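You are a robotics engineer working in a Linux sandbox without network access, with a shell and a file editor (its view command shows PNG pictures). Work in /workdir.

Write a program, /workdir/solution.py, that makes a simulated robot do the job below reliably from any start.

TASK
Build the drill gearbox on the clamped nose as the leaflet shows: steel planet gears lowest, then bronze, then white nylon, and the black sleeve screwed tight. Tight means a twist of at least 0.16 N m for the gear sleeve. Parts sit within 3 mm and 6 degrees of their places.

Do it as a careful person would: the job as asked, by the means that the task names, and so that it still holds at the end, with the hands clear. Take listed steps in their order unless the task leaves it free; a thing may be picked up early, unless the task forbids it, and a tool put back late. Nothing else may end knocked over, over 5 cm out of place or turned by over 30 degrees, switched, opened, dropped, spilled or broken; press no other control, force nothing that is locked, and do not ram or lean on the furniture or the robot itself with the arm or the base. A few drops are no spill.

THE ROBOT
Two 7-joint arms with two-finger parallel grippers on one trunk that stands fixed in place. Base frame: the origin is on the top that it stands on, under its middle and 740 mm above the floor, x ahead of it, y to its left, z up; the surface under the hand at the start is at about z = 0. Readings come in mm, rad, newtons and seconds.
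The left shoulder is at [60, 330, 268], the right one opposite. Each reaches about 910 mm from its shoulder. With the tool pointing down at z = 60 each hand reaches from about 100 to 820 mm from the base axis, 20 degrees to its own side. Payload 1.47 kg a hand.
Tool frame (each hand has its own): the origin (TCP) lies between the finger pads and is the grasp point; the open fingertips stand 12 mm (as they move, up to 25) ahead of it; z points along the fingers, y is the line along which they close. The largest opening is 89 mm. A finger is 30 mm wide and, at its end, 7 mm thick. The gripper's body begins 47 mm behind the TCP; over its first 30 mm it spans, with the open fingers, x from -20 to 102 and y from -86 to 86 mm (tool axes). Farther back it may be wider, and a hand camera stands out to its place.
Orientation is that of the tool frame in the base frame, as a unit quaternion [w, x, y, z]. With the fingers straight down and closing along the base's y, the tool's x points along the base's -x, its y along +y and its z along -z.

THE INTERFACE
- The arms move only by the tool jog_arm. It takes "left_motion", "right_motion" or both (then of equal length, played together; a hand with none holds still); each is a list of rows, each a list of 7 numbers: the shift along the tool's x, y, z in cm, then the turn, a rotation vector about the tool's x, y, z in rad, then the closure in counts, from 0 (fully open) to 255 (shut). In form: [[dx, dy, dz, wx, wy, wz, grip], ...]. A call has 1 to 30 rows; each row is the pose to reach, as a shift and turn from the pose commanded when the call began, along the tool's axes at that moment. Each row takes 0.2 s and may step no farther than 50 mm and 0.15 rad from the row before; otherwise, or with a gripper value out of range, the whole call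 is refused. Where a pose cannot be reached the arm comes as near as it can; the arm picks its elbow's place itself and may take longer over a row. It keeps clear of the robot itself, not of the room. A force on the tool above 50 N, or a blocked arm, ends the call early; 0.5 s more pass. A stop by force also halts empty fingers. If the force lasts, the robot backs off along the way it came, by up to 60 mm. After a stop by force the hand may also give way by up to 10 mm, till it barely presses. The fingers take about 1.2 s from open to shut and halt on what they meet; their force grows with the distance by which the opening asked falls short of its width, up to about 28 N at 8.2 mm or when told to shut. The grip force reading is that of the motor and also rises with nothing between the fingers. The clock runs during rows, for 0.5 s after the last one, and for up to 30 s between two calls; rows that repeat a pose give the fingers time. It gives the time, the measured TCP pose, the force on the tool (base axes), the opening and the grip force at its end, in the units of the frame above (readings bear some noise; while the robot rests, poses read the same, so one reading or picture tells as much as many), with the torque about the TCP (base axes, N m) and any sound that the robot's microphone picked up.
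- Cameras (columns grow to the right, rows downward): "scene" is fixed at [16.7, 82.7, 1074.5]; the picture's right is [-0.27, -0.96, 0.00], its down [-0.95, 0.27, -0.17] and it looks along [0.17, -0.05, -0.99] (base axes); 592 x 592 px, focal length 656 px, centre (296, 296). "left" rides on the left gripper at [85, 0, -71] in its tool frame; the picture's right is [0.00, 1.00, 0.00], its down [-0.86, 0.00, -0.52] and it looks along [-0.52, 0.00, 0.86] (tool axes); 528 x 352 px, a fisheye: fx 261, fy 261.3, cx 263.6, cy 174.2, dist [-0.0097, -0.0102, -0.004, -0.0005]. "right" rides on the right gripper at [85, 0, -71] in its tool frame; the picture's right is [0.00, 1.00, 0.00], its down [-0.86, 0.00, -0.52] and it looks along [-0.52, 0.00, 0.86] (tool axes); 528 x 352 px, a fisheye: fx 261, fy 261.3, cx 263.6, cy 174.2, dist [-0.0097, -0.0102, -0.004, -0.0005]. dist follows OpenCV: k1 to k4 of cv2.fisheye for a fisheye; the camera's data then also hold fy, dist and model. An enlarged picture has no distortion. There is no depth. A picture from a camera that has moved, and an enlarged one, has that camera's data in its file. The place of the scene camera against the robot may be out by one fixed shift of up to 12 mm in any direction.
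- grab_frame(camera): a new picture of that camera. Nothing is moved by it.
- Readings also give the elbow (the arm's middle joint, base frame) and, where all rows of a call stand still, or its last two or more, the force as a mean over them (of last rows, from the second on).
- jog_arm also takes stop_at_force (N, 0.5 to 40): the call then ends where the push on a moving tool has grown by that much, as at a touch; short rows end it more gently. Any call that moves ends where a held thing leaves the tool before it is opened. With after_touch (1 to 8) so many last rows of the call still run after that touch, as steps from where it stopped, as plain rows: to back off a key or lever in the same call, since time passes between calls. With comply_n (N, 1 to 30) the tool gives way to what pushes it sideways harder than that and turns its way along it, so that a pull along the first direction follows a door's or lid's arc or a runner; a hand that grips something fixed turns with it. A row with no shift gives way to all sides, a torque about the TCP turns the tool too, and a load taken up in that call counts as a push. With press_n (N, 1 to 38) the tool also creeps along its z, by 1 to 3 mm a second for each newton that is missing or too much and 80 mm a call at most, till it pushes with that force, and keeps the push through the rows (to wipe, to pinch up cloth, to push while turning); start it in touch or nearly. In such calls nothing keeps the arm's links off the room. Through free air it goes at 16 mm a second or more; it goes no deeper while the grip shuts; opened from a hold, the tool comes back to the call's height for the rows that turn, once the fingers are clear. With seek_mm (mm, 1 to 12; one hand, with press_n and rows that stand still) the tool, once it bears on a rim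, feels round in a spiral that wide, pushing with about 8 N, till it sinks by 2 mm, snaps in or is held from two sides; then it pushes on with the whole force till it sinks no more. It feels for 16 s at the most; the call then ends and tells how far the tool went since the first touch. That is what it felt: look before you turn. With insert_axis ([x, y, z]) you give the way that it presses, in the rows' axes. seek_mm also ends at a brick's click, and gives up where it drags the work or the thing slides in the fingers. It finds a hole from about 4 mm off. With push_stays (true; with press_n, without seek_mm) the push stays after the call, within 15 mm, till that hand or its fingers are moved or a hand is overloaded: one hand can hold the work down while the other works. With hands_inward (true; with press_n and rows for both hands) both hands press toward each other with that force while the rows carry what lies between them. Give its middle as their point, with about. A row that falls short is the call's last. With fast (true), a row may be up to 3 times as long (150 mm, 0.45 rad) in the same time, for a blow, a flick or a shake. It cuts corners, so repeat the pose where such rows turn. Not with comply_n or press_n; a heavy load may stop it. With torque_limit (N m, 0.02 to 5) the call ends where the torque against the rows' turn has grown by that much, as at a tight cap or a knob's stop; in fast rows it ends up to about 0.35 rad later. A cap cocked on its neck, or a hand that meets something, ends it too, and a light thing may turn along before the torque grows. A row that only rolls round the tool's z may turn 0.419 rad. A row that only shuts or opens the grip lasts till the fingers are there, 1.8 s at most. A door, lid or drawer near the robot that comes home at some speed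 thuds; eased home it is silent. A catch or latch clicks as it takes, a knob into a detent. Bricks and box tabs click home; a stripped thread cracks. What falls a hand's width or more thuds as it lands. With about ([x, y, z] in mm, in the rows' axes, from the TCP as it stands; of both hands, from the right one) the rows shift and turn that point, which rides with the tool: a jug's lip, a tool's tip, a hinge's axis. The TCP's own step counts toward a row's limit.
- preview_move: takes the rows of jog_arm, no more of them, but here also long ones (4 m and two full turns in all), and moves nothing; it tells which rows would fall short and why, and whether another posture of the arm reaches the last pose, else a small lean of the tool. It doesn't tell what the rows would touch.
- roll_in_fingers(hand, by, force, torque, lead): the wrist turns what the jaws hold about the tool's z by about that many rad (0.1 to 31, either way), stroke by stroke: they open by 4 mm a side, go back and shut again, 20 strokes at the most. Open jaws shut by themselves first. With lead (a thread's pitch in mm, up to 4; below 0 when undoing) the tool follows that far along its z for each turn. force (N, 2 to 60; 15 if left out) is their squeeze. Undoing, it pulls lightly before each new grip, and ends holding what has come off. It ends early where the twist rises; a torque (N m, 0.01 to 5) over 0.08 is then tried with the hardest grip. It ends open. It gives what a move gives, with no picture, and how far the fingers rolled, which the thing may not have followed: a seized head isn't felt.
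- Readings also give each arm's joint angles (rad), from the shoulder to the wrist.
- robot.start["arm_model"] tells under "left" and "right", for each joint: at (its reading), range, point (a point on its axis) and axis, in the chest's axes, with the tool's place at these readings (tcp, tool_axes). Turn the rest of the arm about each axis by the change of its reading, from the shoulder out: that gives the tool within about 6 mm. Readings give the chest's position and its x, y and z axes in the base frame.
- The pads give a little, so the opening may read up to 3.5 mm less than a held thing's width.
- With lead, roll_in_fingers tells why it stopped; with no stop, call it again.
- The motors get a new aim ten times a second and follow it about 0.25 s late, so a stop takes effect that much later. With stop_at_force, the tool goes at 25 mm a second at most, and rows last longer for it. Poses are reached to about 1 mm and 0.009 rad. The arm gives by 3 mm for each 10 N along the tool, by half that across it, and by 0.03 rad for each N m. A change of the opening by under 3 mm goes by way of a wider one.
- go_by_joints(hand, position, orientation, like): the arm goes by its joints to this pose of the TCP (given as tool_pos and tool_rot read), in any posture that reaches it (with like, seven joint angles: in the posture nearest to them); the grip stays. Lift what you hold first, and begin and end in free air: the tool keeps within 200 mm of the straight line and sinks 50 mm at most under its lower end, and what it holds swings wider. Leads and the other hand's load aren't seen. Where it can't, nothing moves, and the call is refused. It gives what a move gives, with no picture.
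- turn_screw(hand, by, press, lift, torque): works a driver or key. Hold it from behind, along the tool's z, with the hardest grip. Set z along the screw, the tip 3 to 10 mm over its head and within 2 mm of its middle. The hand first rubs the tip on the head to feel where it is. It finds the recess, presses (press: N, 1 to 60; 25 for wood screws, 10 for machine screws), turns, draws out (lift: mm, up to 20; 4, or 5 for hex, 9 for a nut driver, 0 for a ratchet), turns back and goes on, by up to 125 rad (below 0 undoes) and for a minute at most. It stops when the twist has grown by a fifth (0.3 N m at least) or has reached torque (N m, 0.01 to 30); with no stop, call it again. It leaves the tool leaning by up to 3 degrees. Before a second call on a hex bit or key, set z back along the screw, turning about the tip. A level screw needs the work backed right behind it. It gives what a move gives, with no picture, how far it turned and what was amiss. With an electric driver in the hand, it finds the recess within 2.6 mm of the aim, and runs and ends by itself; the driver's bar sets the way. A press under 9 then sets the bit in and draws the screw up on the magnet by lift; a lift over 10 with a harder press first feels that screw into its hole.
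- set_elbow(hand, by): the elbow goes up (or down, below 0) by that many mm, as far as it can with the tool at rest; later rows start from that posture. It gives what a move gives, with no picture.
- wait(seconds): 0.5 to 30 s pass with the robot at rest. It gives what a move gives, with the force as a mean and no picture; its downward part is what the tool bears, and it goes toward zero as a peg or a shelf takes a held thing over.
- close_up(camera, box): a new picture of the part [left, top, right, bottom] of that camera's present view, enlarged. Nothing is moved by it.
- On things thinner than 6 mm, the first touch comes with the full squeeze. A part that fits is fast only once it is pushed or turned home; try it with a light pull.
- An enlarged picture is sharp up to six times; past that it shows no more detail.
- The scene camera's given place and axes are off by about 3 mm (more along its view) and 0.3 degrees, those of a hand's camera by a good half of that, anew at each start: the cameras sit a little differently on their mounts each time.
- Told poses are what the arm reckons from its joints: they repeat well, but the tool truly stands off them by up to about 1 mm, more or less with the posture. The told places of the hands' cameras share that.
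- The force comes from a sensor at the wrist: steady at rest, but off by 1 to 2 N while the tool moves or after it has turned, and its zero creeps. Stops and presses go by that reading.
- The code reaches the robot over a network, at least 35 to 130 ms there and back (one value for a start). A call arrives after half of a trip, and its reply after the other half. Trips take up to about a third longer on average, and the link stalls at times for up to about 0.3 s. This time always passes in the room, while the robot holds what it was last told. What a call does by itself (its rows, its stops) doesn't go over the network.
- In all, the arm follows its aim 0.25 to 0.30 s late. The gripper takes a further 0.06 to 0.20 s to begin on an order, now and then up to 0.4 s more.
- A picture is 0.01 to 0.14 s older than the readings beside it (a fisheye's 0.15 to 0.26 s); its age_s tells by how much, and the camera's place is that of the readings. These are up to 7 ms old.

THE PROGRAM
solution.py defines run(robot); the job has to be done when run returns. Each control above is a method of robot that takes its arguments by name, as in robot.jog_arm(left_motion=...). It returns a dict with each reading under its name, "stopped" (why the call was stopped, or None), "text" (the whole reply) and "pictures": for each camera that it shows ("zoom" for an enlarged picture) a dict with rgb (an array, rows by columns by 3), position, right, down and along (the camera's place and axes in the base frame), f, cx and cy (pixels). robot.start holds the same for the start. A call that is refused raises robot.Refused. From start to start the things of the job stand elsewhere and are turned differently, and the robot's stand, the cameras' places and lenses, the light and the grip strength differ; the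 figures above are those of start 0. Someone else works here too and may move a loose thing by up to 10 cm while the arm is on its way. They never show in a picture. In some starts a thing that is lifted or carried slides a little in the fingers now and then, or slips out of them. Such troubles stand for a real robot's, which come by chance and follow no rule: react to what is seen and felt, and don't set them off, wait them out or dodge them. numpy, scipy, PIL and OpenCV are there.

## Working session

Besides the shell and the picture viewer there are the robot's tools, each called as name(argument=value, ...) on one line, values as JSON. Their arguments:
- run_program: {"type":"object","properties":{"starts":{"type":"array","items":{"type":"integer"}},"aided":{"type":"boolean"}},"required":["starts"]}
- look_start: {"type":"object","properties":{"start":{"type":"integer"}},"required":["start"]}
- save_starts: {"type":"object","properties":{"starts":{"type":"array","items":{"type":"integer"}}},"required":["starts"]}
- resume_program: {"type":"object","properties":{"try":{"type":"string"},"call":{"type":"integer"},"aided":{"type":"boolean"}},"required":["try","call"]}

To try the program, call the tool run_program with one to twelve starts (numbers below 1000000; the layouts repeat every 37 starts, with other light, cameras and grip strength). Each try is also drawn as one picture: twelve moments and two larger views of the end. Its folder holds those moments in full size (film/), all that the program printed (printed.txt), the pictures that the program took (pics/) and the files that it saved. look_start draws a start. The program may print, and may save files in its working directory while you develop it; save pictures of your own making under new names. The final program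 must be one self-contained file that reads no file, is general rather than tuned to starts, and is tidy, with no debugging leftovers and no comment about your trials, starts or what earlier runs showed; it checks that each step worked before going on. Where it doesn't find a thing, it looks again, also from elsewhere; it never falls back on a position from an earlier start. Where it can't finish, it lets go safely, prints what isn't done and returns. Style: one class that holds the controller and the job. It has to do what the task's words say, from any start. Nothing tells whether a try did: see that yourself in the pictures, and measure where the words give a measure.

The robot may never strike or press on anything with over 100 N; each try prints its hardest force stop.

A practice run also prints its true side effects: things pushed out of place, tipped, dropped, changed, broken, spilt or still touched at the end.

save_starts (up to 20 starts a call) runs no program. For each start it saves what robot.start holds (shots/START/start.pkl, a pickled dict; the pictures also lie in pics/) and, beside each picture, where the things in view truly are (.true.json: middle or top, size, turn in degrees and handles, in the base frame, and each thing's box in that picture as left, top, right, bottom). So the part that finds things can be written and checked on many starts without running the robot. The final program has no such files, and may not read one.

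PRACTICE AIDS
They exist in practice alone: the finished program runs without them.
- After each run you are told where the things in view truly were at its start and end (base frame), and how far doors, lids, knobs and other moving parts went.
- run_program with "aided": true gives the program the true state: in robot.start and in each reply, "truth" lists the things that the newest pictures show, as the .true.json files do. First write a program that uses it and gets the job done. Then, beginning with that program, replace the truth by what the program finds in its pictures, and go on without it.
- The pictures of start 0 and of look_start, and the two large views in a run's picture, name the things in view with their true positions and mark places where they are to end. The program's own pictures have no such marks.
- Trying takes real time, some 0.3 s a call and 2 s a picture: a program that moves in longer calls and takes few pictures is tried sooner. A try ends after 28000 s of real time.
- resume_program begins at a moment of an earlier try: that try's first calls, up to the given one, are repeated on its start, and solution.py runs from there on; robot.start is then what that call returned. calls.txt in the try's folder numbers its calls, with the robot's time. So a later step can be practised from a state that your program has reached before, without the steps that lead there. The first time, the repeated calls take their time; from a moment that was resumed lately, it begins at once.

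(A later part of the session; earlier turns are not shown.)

```bash
cd /workdir && cat src/5_constants.py src/6_controller.py
```

```text
SHORT = "out of reach"
TOUCH = "lies on the row's line"
SCATTER = np.diag([0.5] * 3 + [0.004] * 3) ** 2
LET_GO = 6
LIFT = 10
MOST_LEAN = 1.1
STEEP = 0.6
SEEN = 0.4
MISSES = [(0, 0), (0, 0), (0, 0.9), (0, -0.9), (0.7, 0), (-0.7, 0), (0, 1.8), (0, -1.8)]
SEAT_LEVELS = {"spindle": 22.6, "ring": 62, "washer": 41.2, "motor": 33, "sleeve": 54, "gear": 0, "carrier": 0}
HOVER = {"spindle": 12, "gear": 13, "carrier": 25, "ring": 12, "washer": 25, "motor": 25, "sleeve": 12}


RESTS = {"gear": [(0, 1), (np.pi / 2, 15)], "carrier": [(0, 1), (0.56, 16), (0.3, 8), (np.pi, 1)],
         "spindle": [(0, 1), (1.26, 36), (np.pi, 1)], "motor": [(0, 1), (1.67, 36), (1.35, 36), (1, 36), (np.pi, 1)],
         "ring": [(0, 1), (np.pi / 2, 36)], "sleeve": [(0, 1), (np.pi, 1), (np.pi / 2, 36)]}
COUNTS = {"motor": 1, "sleeve": 1, "ring": 1, "washer": 1, "spindle": 1, "carrier": 2, "gear": 9}
STEPS = [("spindle", None), *[("gear", "steel")] * 3, ("carrier", None), *[("gear", "bronze")] * 3, ("carrier", None),
         *[("gear", "nylon")] * 3, ("ring", None), ("washer", None), ("motor", None), ("sleeve", None)]
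ABOVE_ALL = 240
ABOVE_PARTS = 80
TIPS_UPRIGHT = {"gear": (0, 0.3, 0.55), "carrier": (0, 0.56, 1, 1.3)}
HOOP_PLAY = 12.3
TIGHT = 0.3
THREAD = 5


def make_target(place, tilts=(0,), cost=0, skip=(), hover=30, releases=(0, 2, 4, 7), haste=0.1, on_pin=False, **facts):
    """A place to set a part down at one of some tilts, coming from hover above it. The part is let go at one
    of the heights releases, at a cost of haste for each mm. The things to skip aren't in the hand's way."""
    return SimpleNamespace(place=place, tilts=tilts, cost=cost, skip=skip, hover=hover, releases=releases, haste=haste,
                           on_pin=on_pin, **facts)


# ---------------------------------------------------------------- the controller and the job

class GearboxBuilder:
    def __init__(self, robot):
        self.robot = robot
        self.readings = robot.start
        self.arms = {hand: arm_model(robot.start, hand) for hand in HANDS}
        self.order = {hand: closure(robot.start[f"{hand}_gripper_width"]) for hand in HANDS}
        self.mount = {hand: np.zeros(3) for hand in HANDS}
        self.offset = {hand: np.zeros(3) for hand in HANDS}
        self.load = {hand: None for hand in HANDS}
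        self.parked = {hand: self.links(hand) for hand in HANDS}
        self.commanded, self.doubt = {}, {}
        for hand in HANDS:
            self.start_anew(hand)
        self.working = set(HANDS)
        self.things = []
        self.floor = ABOVE_ALL
        self.sides = [-np.inf, np.inf]
        self.nose = self.clamp = self.mat = None
        self.bearing = 0
        self.traces = []
        self.steps = list(STEPS)

    # ------------------------------------------------------------ readings

    def call(self, control, **arguments):
        try:
            reply = getattr(self.robot, control)(**arguments)
        except self.robot.Refused as refusal:
            raise Setback(f"a call was refused ({refusal})") from refusal
        if "left_tool_pos" in reply:
            self.readings = reply
        return reply

    def tool(self, hand):
        w, x, y, z = self.readings[f"{hand}_tool_rot"]
        return frame(self.readings[f"{hand}_tool_pos"] - self.offset[hand], Rotation.from_quat([x, y, z, w]).as_rotvec())

    def joints(self, hand):
        return solve(self.arms[hand], self.tool(hand), self.readings[f"{hand}_joint angles"])[0][0]

    def links(self, hand):
        return limbs(self.arms[hand], np.array([self.readings[f"{hand}_joint angles"]]))[0]

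    def opening(self, hand):
        return self.readings[f"{hand}_gripper_width"]

    # ------------------------------------------------------------ clearance

    def room(self, points, skip=(), hand=None):
        """How far points are from the bench's things and from the robot's fixed parts. Those of a hand
        also have to keep off the other arm, and farther off the robot."""
        flat = points.reshape(-1, 3)
        gap = np.minimum(FAR_SIDE - flat[:, 0], 60)
        bodies = [(thing.shape, thing.pose, 0) for thing in self.things if not among(thing, skip)]
        bodies += [(ARM_ZONE if hand else ARM_FOOT, frame(arm.points[0] * [1, 1, 0]), 6 * (side == hand)) for side, arm in self.arms.items()]
        bodies += [(TRUNK, frame(), 4 if hand else -2)]
        for shape, pose, margin in bodies:
            near = length(flat - apply(pose, shape.middle)) < shape.size + margin + 25
            if near.any():
                gap[near] = np.minimum(gap[near], distance(shape, pose, flat[near]) - margin)
        high = flat[:, 2] > 70
        if hand and high.any():
            gap[high] = np.minimum(gap[high], self.room_aloft(hand, flat[high]))
        return gap.reshape(points.shape[:-1])

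    def room_aloft(self, hand, points):
        """How far points are from the other arm, parked, and from the camera pole."""
        balls = self.parked[other_than(hand)]
        return np.minimum(cdist(points, balls).min(1) - 103, cdist(points, POLE).min(1) - 22) - BODY_MARGIN

    def arm_room(self, hand, joints):
        """For rows of joint angles: how far the arm's links keep off the other arm, the pole and the bench's things."""
        balls = limbs(self.arms[hand], joints)
        gap = self.room_aloft(hand, balls.reshape(-1, 3)).reshape(balls.shape[:2]) - 42
        low = balls[..., 2] < 340
        for thing in self.things:
            near = low & (length(balls - apply(thing.pose, thing.shape.middle)) < thing.shape.size + 90)
            if near.any():
                gap[near] = np.minimum(gap[near], distance(thing.shape, thing.pose, balls[near]) - 58)
        return gap.min(1)

    def clearance(self, hand, poses, points, skip=()):
        """For each tool pose: how near these points of the tool frame come to anything but the bench.

        What stands to the sides of the job's things isn't known, so the hand stays high there.
        """
        poses = np.reshape(poses, (-1, 4, 4))
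        points = points @ poses[:, :3, :3].transpose(0, 2, 1) + poses[:, None, :3, 3]
        within = np.minimum(points[..., 1] - self.sides[0], self.sides[1] - points[..., 1])
        return np.minimum(self.room(points, skip, hand), np.maximum(within, points[..., 2] - 200)).min(1)

    # ------------------------------------------------------------ motion

    def rows(self, hand, poses):
        steps = inverse(self.commanded[hand]) @ np.array(poses)
        return np.column_stack([steps[:, :3, 3] / 10, turn_of(steps), np.full(len(steps), self.order[hand])]).tolist()

    def start_anew(self, hand):
        """Takes the measured pose for the commanded one, as the robot does after a stop."""
        self.commanded[hand], self.doubt[hand] = self.tool(hand), SCATTER

    def track(self, hand, pose, settled):
        """Notes a new commanded pose. Rows are relative, so a small error of the last one is carried
        along and grows with the way; a Kalman filter takes it out again where the tool is at rest."""
        lever = np.eye(6)
        lever[:3, 3:] = np.cross((pose - self.commanded[hand])[:3, 3], np.eye(3))
        doubt = lever @ self.doubt[hand] @ lever.T + SCATTER / 50
        gain = doubt @ np.linalg.inv(doubt + SCATTER) * settled
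        error = gain @ [*(self.tool(hand) - pose)[:3, 3], *turn_of(self.tool(hand) @ inverse(pose))]
        self.commanded[hand], self.doubt[hand] = moved(pose, error[:3], error[3:]), doubt - gain @ doubt

    def follow(self, hand, poses, rest=0, **guards):
        """Takes the tool through poses, and holds the last for some rows. Tells why it stopped, if it did."""
        poses = list(poses) + list(poses[-1:]) * rest
        while poses:
            batch, poses = poses[:30], poses[30:]
            reply = self.call("jog_arm", **{f"{hand}_motion": self.rows(hand, batch)}, **guards)
            short, touched = SHORT in reply["text"], TOUCH in reply["text"]
            if touched:
                line = unit((batch[-1] - self.commanded[hand])[:3, 3])
                self.track(hand, moved(batch[-1], line * ((self.tool(hand) - batch[-1])[:3, 3] @ line)), False)
            elif reply["stopped"] or short:
                self.start_anew(hand)
            else:
                self.track(hand, batch[-1], rest > 1 and not poses)
            if reply["stopped"] or short and not alike(self.tool(hand), batch[-1], 8, 0.04):
                return reply["stopped"] or SHORT
        return None

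    def move(self, hand, goal, step=30, rest=2, **guards):
        return self.follow(hand, between(self.commanded[hand], goal, step), rest, **guards)

    def grip(self, hand, width):
        self.order[hand] = closure(width)
        self.call("jog_arm", **{f"{hand}_motion": [[0, 0, 0, 0, 0, 0, self.order[hand]]]})

    def way_to(self, hand, goal, width=0, jams=()):
        """Tool poses that lead through free air to a goal and round the places of jams, or None.
        But for its ends, the way stays above the floor."""
        arm, load = self.arms[hand], self.load[hand]
        points = gripper(round(max(width, self.opening(hand)))).coarse
        if load:
            points = np.vstack([points, apply(load.in_hand, load.shape.skin)])
        ends, postures = np.array([self.tool(hand), goal]), np.array([self.joints(hand), solve(arm, goal)[0][0]])
        gaps, lows = self.clearance(hand, ends, points) - 1, lowest(ends, points) - 2
        arm_gap = min(self.arm_room(hand, postures).min() - 3, 0)

        def free(joints, margin):
            poses = forward(arm, joints)[0]
            apart = poses[:, None, :3, 3] - ends[:, :3, 3]
            gap = np.minimum((gaps + 0.07 * length(apart)).min(1), margin)
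            low = np.minimum((lows + np.maximum(length(apart[..., :2]) - 30, 0)).min(1), self.floor)
            clear = (self.clearance(hand, poses, points) > gap) & (lowest(poses, points) > low) & (self.arm_room(hand, joints) > arm_gap)
            for jam in jams:
                clear &= length(poses[:, :3, 3] - jam) > min(70, 0.8 * length(ends[:, :3, 3] - jam).min())
            return clear

        corners = postures if free(glide(postures, 0.4), WAY_MARGIN).all() else None
        for margin in (WAY_MARGIN, 5, 1.5):
            if corners is None:
                corners = shortest_way(np.vstack([postures, stations(arm, ends, postures)]), partial(free, margin=margin))
        if corners is None:
            return None
        poses = forward(arm, glide(corners, 0.15))[0]
        pace = np.clip(self.clearance(hand, poses[1:], points) / WAY_MARGIN, 0.3, 1)
        steps = np.maximum(length(np.diff(poses[:, :3, 3], axis=0)) / 36, length(turn_of(poses[1:] @ inverse(poses[:-1]))) / 0.115)
        rows = np.unique(np.floor(np.append(0, np.cumsum(steps / pace))), return_index=True)[1][1:]
        return [*poses[rows], goal]

    def jam_on(self, hand, way):
        """Where on a way the arm would fall short, or None."""
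        way = way[::-(len(way) // 30 + 1)][::-1]
        rows = np.array(self.rows(hand, way))
        for before, turn in zip(rows[:, 3:6], rows[1:, 3:6]):
            turn -= 2 * np.pi * unit(turn) * (length(turn - before) > np.pi)
        text = self.call("preview_move", **{f"{hand}_motion": rows.tolist()})["text"]
        for row, shift, turn in re.findall(r"row (\d+): [^;]*; short by ([\d.]+) mm and ([\d.]+) rad", text):
            if float(shift) > 2.5 or float(turn) > 0.03:
                return way[int(row) - 1][:3, 3]
        return None

    def raise_elbow(self, hand):
        """Takes an elbow that has drifted out and down back up to where the plans have it."""
        arm = self.arms[hand]
        sag = forward(arm, solve(arm, self.tool(hand))[0])[1][0, 3, 2] - self.readings[f"{hand}_elbow"][2]
        if sag > 20:
            self.call("set_elbow", hand=hand, by=min(sag, 200))

    def take(self, hand, way):
        """Follows a way; piece by piece where the hand leans so far that the arm could sink with its elbow."""
        piece = 6 if tilt_of(np.array(way)).min() < np.pi - STEEP else len(way)
        for first in range(0, len(way), piece):
            if piece < len(way) or tilt_of(way[-1]) < np.pi - STEEP:
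                self.raise_elbow(hand)
            stopped = self.follow(hand, way[first:first + piece], 3 * (first + piece >= len(way)))
            if stopped:
                return stopped
        return None if alike(self.commanded[hand], way[-1], 1.5, 0.015) else self.move(hand, way[-1])

    def go(self, hand, goal, width=None):
        """Goes through free air to a pose, setting the opening on the way. Where the arm falls short, it backs off."""
        jams = []
        for _ in range(5):
            way = self.way_to(hand, goal, width or 0, jams)
            if way is None:
                break
            if width is not None:
                self.order[hand] = closure(width)
            jam = self.jam_on(hand, way)
            if jam is None:
                stopped = self.take(hand, way)
                if not stopped and alike(self.tool(hand), goal, 3, 0.03):
                    return
                if stopped not in (None, SHORT):
                    raise Setback(f"the hand was stopped on its way ({stopped})")
                jam = self.tool(hand)[:3, 3]
                self.move(hand, way[max(length(np.array(way)[:, :3, 3] - jam).argmin() - 2, 0)])
            elif length(jam - goal[:3, 3]) < 5:
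                break
            jams.append(jam)
        raise Setback("there is no free way for the hand")

    def park(self, hand):
        if hand in self.working:
            self.go(hand, parking(self.arms[hand]))
            self.parked[hand] = self.links(hand)
            self.working.discard(hand)

    def travel(self, hand, goal, width=None):
        """Parks the other arm, then goes to a pose."""
        self.park(other_than(hand))
        self.working.add(hand)
        self.go(hand, goal, width)

    def effort(self, hand, joints):
        """What it costs to reach rows of joint angles: the way there, and being near a joint's end."""
        way = np.abs(joints - self.readings[f"{hand}_joint angles"])[:, [0, 6]] @ [0.1, 0.06]
        cramped = np.maximum(np.abs(joints[:, [0, 3, 6]] - [0, 1.92, 0]) - [1.9, 1.02, 2.3], 0).sum(1)
        return way + cramped + 0.1 * (hand not in self.working)

    # ------------------------------------------------------------ pictures

    def picture(self, hand, point, radius):
        """An enlarged picture of the ball with this radius round a point."""
        lens = self.robot.start["pictures"][hand]
        right, down, along = apply(inverse(self.tool(hand) @ CAMERA), point)
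        off_axis = np.arctan2(np.hypot(right, down), along)
        middle = [lens["cx"], lens["cy"]] + lens["f"] * off_axis * unit(np.array([right, down]))
        half = np.clip(lens["f"] * np.arctan2(radius, length([right, down, along])), 44, 170)
        middle = np.clip(middle, half, np.array(lens["rgb"].shape[1::-1]) - half)
        reply = self.call("close_up", camera=hand, box=[*(middle - half).tolist(), *(middle + half).tolist()])
        tool = self.tool(hand)
        view = make_view(reply["pictures"]["zoom"], tool, tool[:3, :3] @ self.mount[hand] - self.offset[hand], self.opening(hand))
        view.links = np.vstack([self.links(hand)[:-12], self.links(other_than(hand))])
        return view

    def shows(self, view, points, things=(), margin=7):
        """Which points a view shows, with neither the robot nor these things before them."""
        seen = in_picture(view, project(view, points), 8)
        bodies = [(view.hand, view.tool, 3), (TRUNK, frame(), 7), *((thing.shape, thing.pose, margin) for thing in things)]
        for shape, pose, grown in bodies + [(ARM_FOOT, frame(arm.points[0] * [1, 1, 0]), 5) for arm in self.arms.values()]:
            seen[seen] = ~hidden(shape, pose, points[seen], view.eye, -grown)
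        for balls, radius in ((view.links, 65), (POLE, 26)):
            rays = unit(points[seen] - view.eye)
            along = np.maximum(rays @ (balls - view.eye).T, 0)
            seen[seen] = (length(balls - view.eye) ** 2 - along ** 2).min(1) > radius ** 2
        return seen

    def blockers(self, point, skip=()):
        """The shapes and poses of the things that may hide what is at a point."""
        return [(thing.shape, thing.pose) for thing in self.things if not among(thing, skip)
                and length(apply(thing.pose, thing.shape.middle) - point) < thing.shape.size + 90]

    def look(self, point, radius, away, slant, hands=HANDS, bearing=None):
        """Takes a picture of a point from so far away, slanting by about so much from the vertical."""
        turn, slants = (grid.ravel() for grid in np.meshgrid(compass(24), np.arange(0, 1.1, 0.15)))
        tools = frame(point) @ spin(Z, turn) @ spin(Y, slants) @ frame(Z * away) @ spin(Y, -0.27) @ spin(X, np.pi) @ frame(-CAMERA[:3, 3])
        choices, tries = [], 3
        for hand in hands:
            joints, reached = solve(self.arms[hand], tools)
            across = -point[1] * np.sign(self.arms[hand].points[0, 1])
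            costs = 2 * np.abs(slants - slant) + self.effort(hand, joints) + max(across - 60, 0) / 150
            if bearing is not None:
                costs += np.abs(wrap(turn - bearing))
            choices += [(costs[k], hand, k, joints[k]) for k in np.flatnonzero(reached)]
        for _, hand, k, joints in sorted(choices, key=lambda choice: choice[0]):
            sight = point + unit(apply(tools[k], CAMERA[:3, 3]) - point) * np.arange(45, away, 10)[:, None]
            if (self.clearance(hand, tools[k], gripper(89).coarse)[0] > 20 and self.arm_room(hand, joints[None])[0] > 0
                    and lowest(tools[k], gripper(89).corners) > self.floor and self.room(sight).min() > 0):
                try:
                    self.travel(hand, tools[k], 89)
                    return self.picture(hand, point, radius)
                except Setback:
                    tries -= 1
                    if not tries:
                        break
        return None

    def calibrate(self, hand):
        """Finds how the camera sits on its mount from looks all round the nose. Returns how far off this arm has the nose."""
        rows, seen = [], []
        outward = np.angle((self.nose.pose[:3, 3] - self.arms[hand].points[0]) @ [1, 1j, 0])
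        for bearing in (-1.9, 0, 1.9):
            view = self.look(apply(self.nose.pose, Z * 55), 36, 165, 0.45, [hand], outward + bearing)
            if view:
                pose, support = locate(view, self.nose.shape, [self.nose.pose], spread(9, 1), [4, 4, 4, 0.003, 0.003, 0.01])
                if support > 0.5:
                    rows.append(np.hstack([np.eye(3)[:, :2], -view.tool[:3, :3]]))
                    seen.append(pose[:3, 3] - self.nose.pose[:3, 3])
        if not rows:
            raise Setback("the nose isn't where it was seen")
        rows, seen = np.vstack(rows), np.concatenate(seen)
        found = np.linalg.solve(rows.T @ rows + np.diag([0, 0, 0.02, 0.02, 0.02]), rows.T @ seen)
        self.mount[hand] += found[2:]
        return np.array([*found[:2], 0])
```

```bash
cd /workdir && cat src/7_planner.py
```

```text
    # ------------------------------------------------------------ planning

    def placement(self, hand, shape, in_hand, targets):
        """The best way to set a part, held so, onto one of some targets; None if there is none.

        The tool's pose in it is that with the part right home; it is let go by release above that.
        A part is best laid down with its top away from the robot, to be stood up from there.
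        """
        upright = inverse(in_hand)
        hinge = unit(upright[:3, 1] * [1, 1, 0])
        opened = gripper(round(shape.width + LET_GO))
        choices = []
        for target, tilt in ((target, tilt) for target in targets for tilt in target.tilts):
            tools = spin(Z, compass(24)) @ spin(hinge, tilt) @ upright
            parts = tools[0] @ in_hand
            tools[:, :3, 3] += target.place - Z * lowest(parts, shape.skin)
            if tilt_of(tools[0]) < np.pi - MOST_LEAN:
                continue
            joints, reached = solve(self.arms[hand], tools)
            costs = 0.8 * (np.pi - tilt_of(tools[0])) + 0.3 * abs(tilt) + self.effort(hand, joints) + target.cost
            costs += 0.25 * (tools[:, :2, 0] @ unit(target.place - self.nose.pose[:3, 3] * [1, 1, 0] - Z * target.place[2])[:2] + 1) * target.on_pin
            ways = (tools @ in_hand)[:, :2, 2]
            costs += 0.6 * (length(ways) - ways[:, 0])
            choices += [(costs[k], tools[k], joints[k], target) for k in np.flatnonzero(reached)]
        best = None
        for cost, tool, joints, target in sorted(choices, key=lambda choice: choice[0]):
            if best and cost >= best.cost:
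                break
            releases = np.array(target.releases, float)
            raised = frame(np.outer(releases, Z)) @ tool
            gaps = np.minimum(self.clearance(hand, raised, opened.skin, target.skip), lowest(raised, opened.corners))
            totals = cost + target.haste * (releases - releases[0]) + 0.15 * np.maximum(2.5 - gaps, 0) + 100 * (gaps < 0.6)
            k = totals.argmin()
            above = frame(np.outer([0.5, 1], Z) * target.hover) @ tool
            if (totals[k] < (best.cost if best else 100) and self.clearance(hand, above, opened.coarse).min() > 2
                    and solve(self.arms[hand], above, joints)[1].all() and self.arm_room(hand, joints[None])[0] > 0):
                best = SimpleNamespace(cost=totals[k], tool=tool, release=releases[k], target=target)
        return best

    def plan(self, thing, targets):
        """The best grasp of a thing with which it can be set onto one of the targets, or None.

        Either face of a gear on its edge may become its top.
        """
        poses, grasps = [thing.pose], []
        if looks(thing.shape, thing.pose)[0] is GEAR_ON_EDGE:
            poses.append(upended(thing.shape, thing.pose))
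        for thing.pose in poses:
            grasps.append(self.best_grasp(thing, targets))
        which = np.argmin([grasp.cost if grasp else np.inf for grasp in grasps])
        thing.pose = poses[which]
        return grasps[which]

    def best_grasp(self, thing, targets):
        """The grasp of a thing that costs least together with setting it onto one of the targets, or None."""
        shape, axis = thing.shape, thing.pose[:3, 2]
        level = unit(np.cross(Z, axis) if abs(axis[2]) < 0.997 else np.cross(axis, X))
        base = thing.pose.copy()
        base[:3, :2] = np.column_stack([np.cross(level, axis), level])
        lean, side = (grid.ravel() for grid in np.meshgrid(wrap(compass(24)), [0, -6, 6, -8.5, 8.5, -11.5, 11.5]))
        pad = np.outer(side, X) + Z * (fingertip(shape.width) - shape.bite)
        holds = frame(Z * shape.hold) @ spin(Y, lean) @ spin(X, np.pi) @ frame(-pad)
        tools = (base @ spin(Z, compass(24))[:, None] @ holds).reshape(-1, 4, 4)
        hold = np.arange(len(tools)) % len(holds)
        closed = gripper(round(shape.width))
        slant, skew, floor = np.pi - tilt_of(tools), np.abs(tools[:, 2, 1]), lowest(tools, closed.corners)
        costs = 0.6 * slant + 2 * skew + (0.004 * side ** 2 / shape.width * 14)[hold] + 0.15 * np.maximum(2.5 - floor, 0)
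        order = np.flatnonzero((slant < MOST_LEAN) & (skew < 0.55) & (floor > 0.9))
        placements, choices = {}, []
        for hand in HANDS if len(order) else ():
            joints, reached = solve(self.arms[hand], tools[order])
            totals = costs[order] + self.effort(hand, joints) + 0.8 * np.maximum(np.abs(lean[hold[order]]) - max(targets[0].tilts), 0)
            choices += [(totals[k], hand, order[k], joints[k]) for k in np.flatnonzero(reached)]
        best = None
        for bound, hand, k, joints in sorted(choices, key=lambda choice: choice[0]):
            if best and bound >= best.cost - 0.25:
                break
            key = hand, hold[k]
            if placements.get(key, True) is None or any(self.tried(thing, tools[k], hand)):
                continue
            grasp = self.try_grasp(hand, thing, tools[k], joints)
            if grasp is None:
                continue
            if key not in placements:
                placements[key] = self.placement(hand, shape, inverse(holds[hold[k]]), targets)
            if placements[key]:
                grasp.cost += costs[k] + self.effort(hand, joints[None])[0] + placements[key].cost
                best = grasp if best is None or grasp.cost < best.cost else best
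        return best

    def tried(self, thing, tool, hand):
        """For each grasp of a thing that failed: whether this one is much the same."""
        return [hand == used and length(turn_of(inverse(failed) @ tool)) < 0.2 for used, failed in thing.failures]

    def try_grasp(self, hand, thing, tool, joints):
        """A grasp at this tool pose with the best opening and its cost, or None if something is in the way."""
        shape = thing.shape
        if self.clearance(hand, tool, gripper(round(shape.width + 5)).coarse, [thing])[0] < 0.8:
            return None
        back = 30 + fingertip(shape.width) - apply(inverse(tool) @ thing.pose, shape.skin)[:, 2].min()
        way = tool @ frame(np.outer([0, 0.15, 0.3, 0.5, 0.75, 1], -Z * back))
        closed = gripper(round(shape.width))
        squeezed = self.clearance(hand, tool, closed.skin, [thing])[0]
        carried = apply(inverse(tool) @ thing.pose, shape.skin)
        best = None
        for gap, cost in ((4.5, 0), (2.5, 0.35)):
            opened = gripper(round(shape.width + 2 * gap))
            room = min(self.clearance(hand, way[:2], opened.skin, [thing]).min(), squeezed + 1.5,
                       self.clearance(hand, way[2:], opened.coarse, [thing]).min())
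            cost += 0.12 * max(6 - room, 0) + 0.4 * max(2 - room, 0)
            if room > 0.8 and (best is None or cost < best.cost):
                best = SimpleNamespace(cost=cost, hand=hand, tool=tool, standoff=way[-1], opening=shape.width + 2 * gap)
        if best is None or distance(gripper(round(best.opening)), np.eye(4), carried).min() < 0.5:
            return None
        lifted = frame(Z * LIFT) @ way[:4]
        eye = apply(way[-1], CAMERA[:3, 3])
        unseen = np.any([hidden(*other, apply(thing.pose, shape.skin[::5]), eye, 0) for other in self.blockers(tool[:3, 3], [thing])] or [[0]], 0)
        best.cost += 2 * max(unseen.mean() - 0.25, 0)
        fits = (self.clearance(None, lifted, carried, [thing]).min() > -1 and unseen.mean() < 0.7
                and self.clearance(hand, lifted, closed.coarse, [thing]).min() > 0.5
                and solve(self.arms[hand], way[-1], joints)[1][0] and self.arm_room(hand, joints[None])[0] > 0)
        return best if fits else None

    # ------------------------------------------------------------ picking

    def holds(self, hand, shape):
        return -4 < self.opening(hand) - shape.width < 2.5

    def refit(self, hand, thing, reach):
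        """Looks closely at a loose thing and corrects its pose. Tells whether it is there."""
        shape = thing.shape
        middle = apply(thing.pose, shape.middle)
        view = self.picture(hand, middle, shape.size + reach)
        blockers = self.blockers(middle, [thing])
        pose, support = locate(view, shape, [thing.pose], spread(reach, 1), [4, 4, 3, 0.08, 0.08, 0.3], blockers)
        resting = self.rest(view, shape, pose)
        level = abs(pose[2, 2]) > 0.998
        flat = spin(X, np.pi * (pose[2, 2] < 0))
        resting = moved(resting, [0, 0, 0], leaning(pose, flat) * level, apply(resting, shape.middle))
        doubt = [4, 4, 0.1, 0.004, 0.004, 0.3] if level else [4, 4, 0.4, 0.05, 0.05, 0.3]
        resting, borne = refine([view], looks(shape, pose)[0], resting, doubt, (0.8, 0.5, 0.3), blockers)
        if apply(pose - resting, shape.middle)[2] < 3 or borne > support - 0.1:
            pose, support = resting, borne
        LOG('refit', thing.kind, P6(thing.pose), '->', P6(pose), '%.2f' % support)
        if support < SEEN:
            return False
        thing.pose = pose
        if thing.kind in END_MARKS:
            as_is, other = (refine([view], END_MARKS[thing.kind], way, [0.2] * 3 + [0.003] * 3, (0.5, 0.3), blockers)[1]
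                            for way in (pose, upended(shape, pose)))
            LOG('marks %.2f %.2f' % (as_is, other))
            thing.pose = upended(shape, pose) if other > as_is + 0.25 else pose
        if thing.kind == "gear":
            self.note_shade(view, thing, pose)
        return True

    def inspect(self, grasp, thing):
        """Corrects the poses of a thing and of the loose ones that a grasp comes near. Tells whether it is there."""
        if not self.refit(grasp.hand, thing, 9):
            return False
        fingers = apply(grasp.tool, gripper(round(grasp.opening)).coarse)
        for other in self.loose():
            if other is not thing and distance(other.shape, other.pose, fingers).min() < 5:
                self.refit(grasp.hand, other, 4)
        return True

    def look_ahead(self, grasp, thing):
        """Looks round a thing from above all parts, since things may have been moved. Tells whether any was."""
        hand = gripper(round(grasp.opening))
        rise = frame(np.outer(np.linspace(0, max(self.floor + 3 - lowest(grasp.standoff, hand.corners), 0), 5), Z)) @ grasp.standoff
        free = np.cumprod(self.clearance(grasp.hand, rise[1:], hand.coarse) > 6).sum()
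        self.travel(grasp.hand, rise[free], grasp.opening)
        before = list(self.things)
        view = self.picture(grasp.hand, apply(thing.pose, thing.shape.middle), 100)
        self.strike_off([view])
        self.recognise([view], COUNTS, 0.8)
        return [*map(id, before)] != [*map(id, self.things)]

    def approach(self, thing, targets):
        """Takes a hand to a thing and looks at it. Returns a grasp from there that serves a target, or None."""
        grasp = self.plan(thing, targets)
        for visit in range(5):
            if grasp is None:
                return None
            looked = None
            try:
                if visit or not self.look_ahead(grasp, thing):
                    self.travel(grasp.hand, grasp.standoff, grasp.opening)
                    looked = grasp
            except Setback:
                thing.failures.append((grasp.hand, grasp.tool))
                raise
            if not among(thing, self.things) or looked and not self.inspect(looked, thing):
                self.forget(thing)
                raise Setback(f"the {thing.kind} isn't where it was")
            grasp = self.plan(thing, targets)
            if grasp and looked and grasp.hand == looked.hand and (visit > 2 or alike(looked.standoff, grasp.standoff, 25, 0.3)):
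                return grasp
        raise Setback(f"the {thing.kind} looks different each time")

    def pick(self, thing, grasp):
        """Grips a thing and lifts it clear."""
        hand, shape = grasp.hand, thing.shape
        self.order[hand] = closure(grasp.opening)
        if not alike(self.tool(hand), grasp.standoff, 6, 0.06):
            self.go(hand, grasp.standoff)
        above = grasp.tool @ frame(-Z * (length((grasp.standoff - grasp.tool)[:3, 3]) - 24))
        self.move(hand, above, rest=1)
        self.move(hand, grasp.tool @ frame(Z * shape.dip), step=5, rest=1, stop_at_force=6)
        if apply(inverse(grasp.tool), self.tool(hand)[:3, 3])[2] > -1.5:
            self.grip(hand, -1)
        if self.order[hand] < 255 or not self.holds(hand, shape):
            thing.failures.append((hand, grasp.tool))
            self.grip(hand, grasp.opening)
            self.move(hand, grasp.standoff)
            raise Setback(f"the fingers didn't close on the {thing.kind}")
        thing.in_hand = inverse(self.tool(hand)) @ thing.pose
        thing.in_hand[1, 3] -= apply(thing.in_hand, Z * shape.hold)[1]
        self.forget(thing)
        self.load[hand] = thing
        lifted = moved(self.tool(hand), Z * LIFT)
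        away = moved(grasp.standoff, Z * LIFT)
        self.follow(hand, between(self.tool(hand), lifted, 6) + between(lifted, away, 15))
        self.check_load(hand)

    def forget(self, thing):
        self.traces += [thing.pose[:3, 3]] * among(thing, self.things)
        self.things = [other for other in self.things if other is not thing]

    def check_load(self, hand):
        if not self.holds(hand, self.load[hand].shape):
            raise Setback(f"the {self.load[hand].kind} slipped out")

    def measure_load(self, hand, view):
        """Corrects where the held thing sits in the fingers from a view. Returns by how far it was out."""
        thing = self.load[hand]
        shape, axes = thing.shape, view.tool[:3, :3]
        expected = view.tool @ thing.in_hand
        pivot = apply(expected, Z * shape.hold)
        near = spread(3, 0.6, axes[:, 0], axes[:, 1])
        pose, support = locate(view, shape, [expected], near, [2, 2, 0.3, 0.03, 0.06, 0.3], basis=axes)
        if support < 0.65:
            wide = np.array([across * axes[:, 1] + down * axes[:, 2] for across in (-1, 0, 1) for down in np.arange(-14, 14.1, 0.7)])
            guesses = [moved(expected, [0, 0, 0], axes[:, 1] * swing, pivot) for swing in (0, -0.1, 0.1, -0.2, 0.2, -0.35, 0.35, -0.5, 0.5)]
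            slid, better = locate(view, shape, guesses, wide, [3, 1, 5, 0.05, 0.3, 0.3], basis=axes)
            if better > support:
                pose, support = slid, better
        if support < SEEN:
            raise Setback(f"the {thing.kind} can't be made out in the fingers")
        thing.in_hand = inverse(view.tool) @ pose
        LOG('held', thing.kind, P6(thing.in_hand), '%.2f' % support)
        return pose

    # ------------------------------------------------------------ setting down

    def aim(self, hand, target):
        """Measures the held part and its seat in one picture. Returns the tool's pose with the part home."""
        thing = self.load[hand]
        shape = thing.shape
        held = self.tool(hand) @ thing.in_hand
        points = np.vstack([apply(held, shape.skin), target.landmarks])
        middle = (points.min(0) + points.max(0)) / 2
        view = self.picture(hand, middle, length(points - middle).max() * 0.9 + 4)
        held = self.measure_load(hand, view)
        self.sight(view, target.base, [(shape, held)])
        return moved(view.tool, apply(target.base.pose, target.local) - held[:3, 3], leaning(held, frame()), held[:3, 3])

    def sight(self, view, base, blockers):
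        """Corrects the pose of a seated part from a view. Tells whether it was made out."""
        gears = [thing for thing in self.things if thing.base is base and thing.kind == "gear"]
        shape, guesses = base.shape, [base.pose]
        if shape.folds == 3:
            top = plate_top(shape)
            pins = [PINS[length(apply(base.pose, PINS + Z * top) - gear.pose[:3, 3]).argmin()] for gear in gears]
            shape = make_shape([*shape.solids, *(tube(7.5, top, top + 9, hole=2.7, at=pin, edges="T") for pin in pins)])
            guesses = base.pose @ spin(Z, np.arange(-0.3, 0.31, 0.03))
        blockers = blockers + self.blockers(base.pose[:3, 3], [base, self.clamp, *gears])
        pose, support = locate(view, shape, guesses, spread(3, 0.6), [1.5, 1.5, 0.1, 0.003, 0.003, 0.3], blockers)
        LOG('sight', base.kind, P6(pose), '%.2f' % support)
        if support > SEEN:
            upright = moved(pose, Z * (base.pose - pose)[2, 3], leaning(pose, frame()))
            self.carry_along(base, upright if base.shape.folds == 3 else frame(upright[:3, 3]))
        return support > SEEN

    def carry_along(self, base, pose):
        """Takes a seated part to a new pose, and the gears on its pins with it."""
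        for thing in self.things:
            if thing.base is base and thing.kind == "gear":
                thing.pose = pose @ inverse(base.pose) @ thing.pose
        base.pose = pose

    def insert(self, hand, targets):
        """Takes the held part to a seat and into it. Returns that target, also if the part slips out right over it."""
        thing = self.load[hand]
        way = self.placement(hand, thing.shape, thing.in_hand, targets)
        if way is None:
            raise Setback(f"the {thing.kind} can't be seated as it is held")
        try:
            self.travel(hand, moved(way.tool, Z * way.target.hover))
            self.lower(hand, way)
        except Setback:
            if self.holds(hand, thing.shape) or length((self.tool(hand) - way.tool)[:2, 3]) > 15:
                raise
        return way.target

    def lower(self, hand, way):
        """Lowers the held part onto its seat till it is in far enough."""
        thing, target = self.load[hand], way.target
        shape = thing.shape
        for across, along in MISSES:
            self.check_load(hand)
            home = self.aim(hand, target)
            home = moved(home, across * home[:3, 1] + along * unit(np.cross(home[:3, 1], Z)))
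            poised = moved(home, Z * (shape.entry + shape.dip + 2.5))
            self.move(hand, poised, step=10, rest=1)
            self.move(hand, moved(home, Z * way.release), step=1.5 if shape.entry < 12 else 3, rest=1, stop_at_force=12)
            self.check_load(hand)
            height = (self.tool(hand) - home)[2, 3]
            LOG('insert', thing.kind, 'release', way.release, 'height %.2f' % height, P6(thing.in_hand))
            if height < max(shape.enough, way.release + 1):
                return
            self.move(hand, moved(home, Z * target.hover), step=10, rest=3)
        raise Setback(f"the {thing.kind} doesn't go in")

    def let_go(self, hand):
        """Opens the fingers, at first so little that they guide the thing as it settles, and takes them up and away."""
        thing, self.load[hand] = self.load[hand], None
        thing.pose = self.tool(hand) @ thing.in_hand
        self.things.append(thing)
        for slack in (1.8, LET_GO):
            self.grip(hand, thing.shape.width + slack)
        self.move(hand, moved(self.tool(hand), Z * (25 + apply(thing.pose, thing.shape.skin)[:, 2].max()
                                                    - apply(thing.pose, Z * thing.shape.hold)[2])), step=12, rest=3)
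        return thing

    def seats(self, kind, base):
        """The free seats for a kind of part on a seated one."""
        shape = SHAPES[kind]
        places = [Z * SEAT_LEVELS[kind]]
        if kind == "gear":
            top = plate_top(base.shape)
            taken = [thing.pose[:3, 3] for thing in self.things if thing.base is base]
            places = [pin + Z * top for pin in PINS if all(length(apply(base.pose, pin + Z * top) - at) > 10 for at in taken)]
        elif kind == "carrier":
            places = [Z * plate_top(base.shape)]
        rim = apply(base.pose, base.shape.skin[base.shape.skin[:, 2] > base.shape.skin[:, 2].max() - 13])
        lowest_release = {"gear": 2.5, "carrier": 1, "spindle": 2, "washer": 2, "sleeve": 2}.get(kind, -2)
        skip = [thing for thing in self.things if thing.kind == {"sleeve": "motor", "washer": "ring"}.get(kind)]
        return [make_target(apply(base.pose, place), base=base, local=place, skip=skip, on_pin=kind == "gear", landmarks=rim,
                            releases=np.linspace(lowest_release, max(shape.enough - 0.5, lowest_release), 8),
                            hover=shape.entry + HOVER[kind], haste=0.5 / shape.enough) for place in places]
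```

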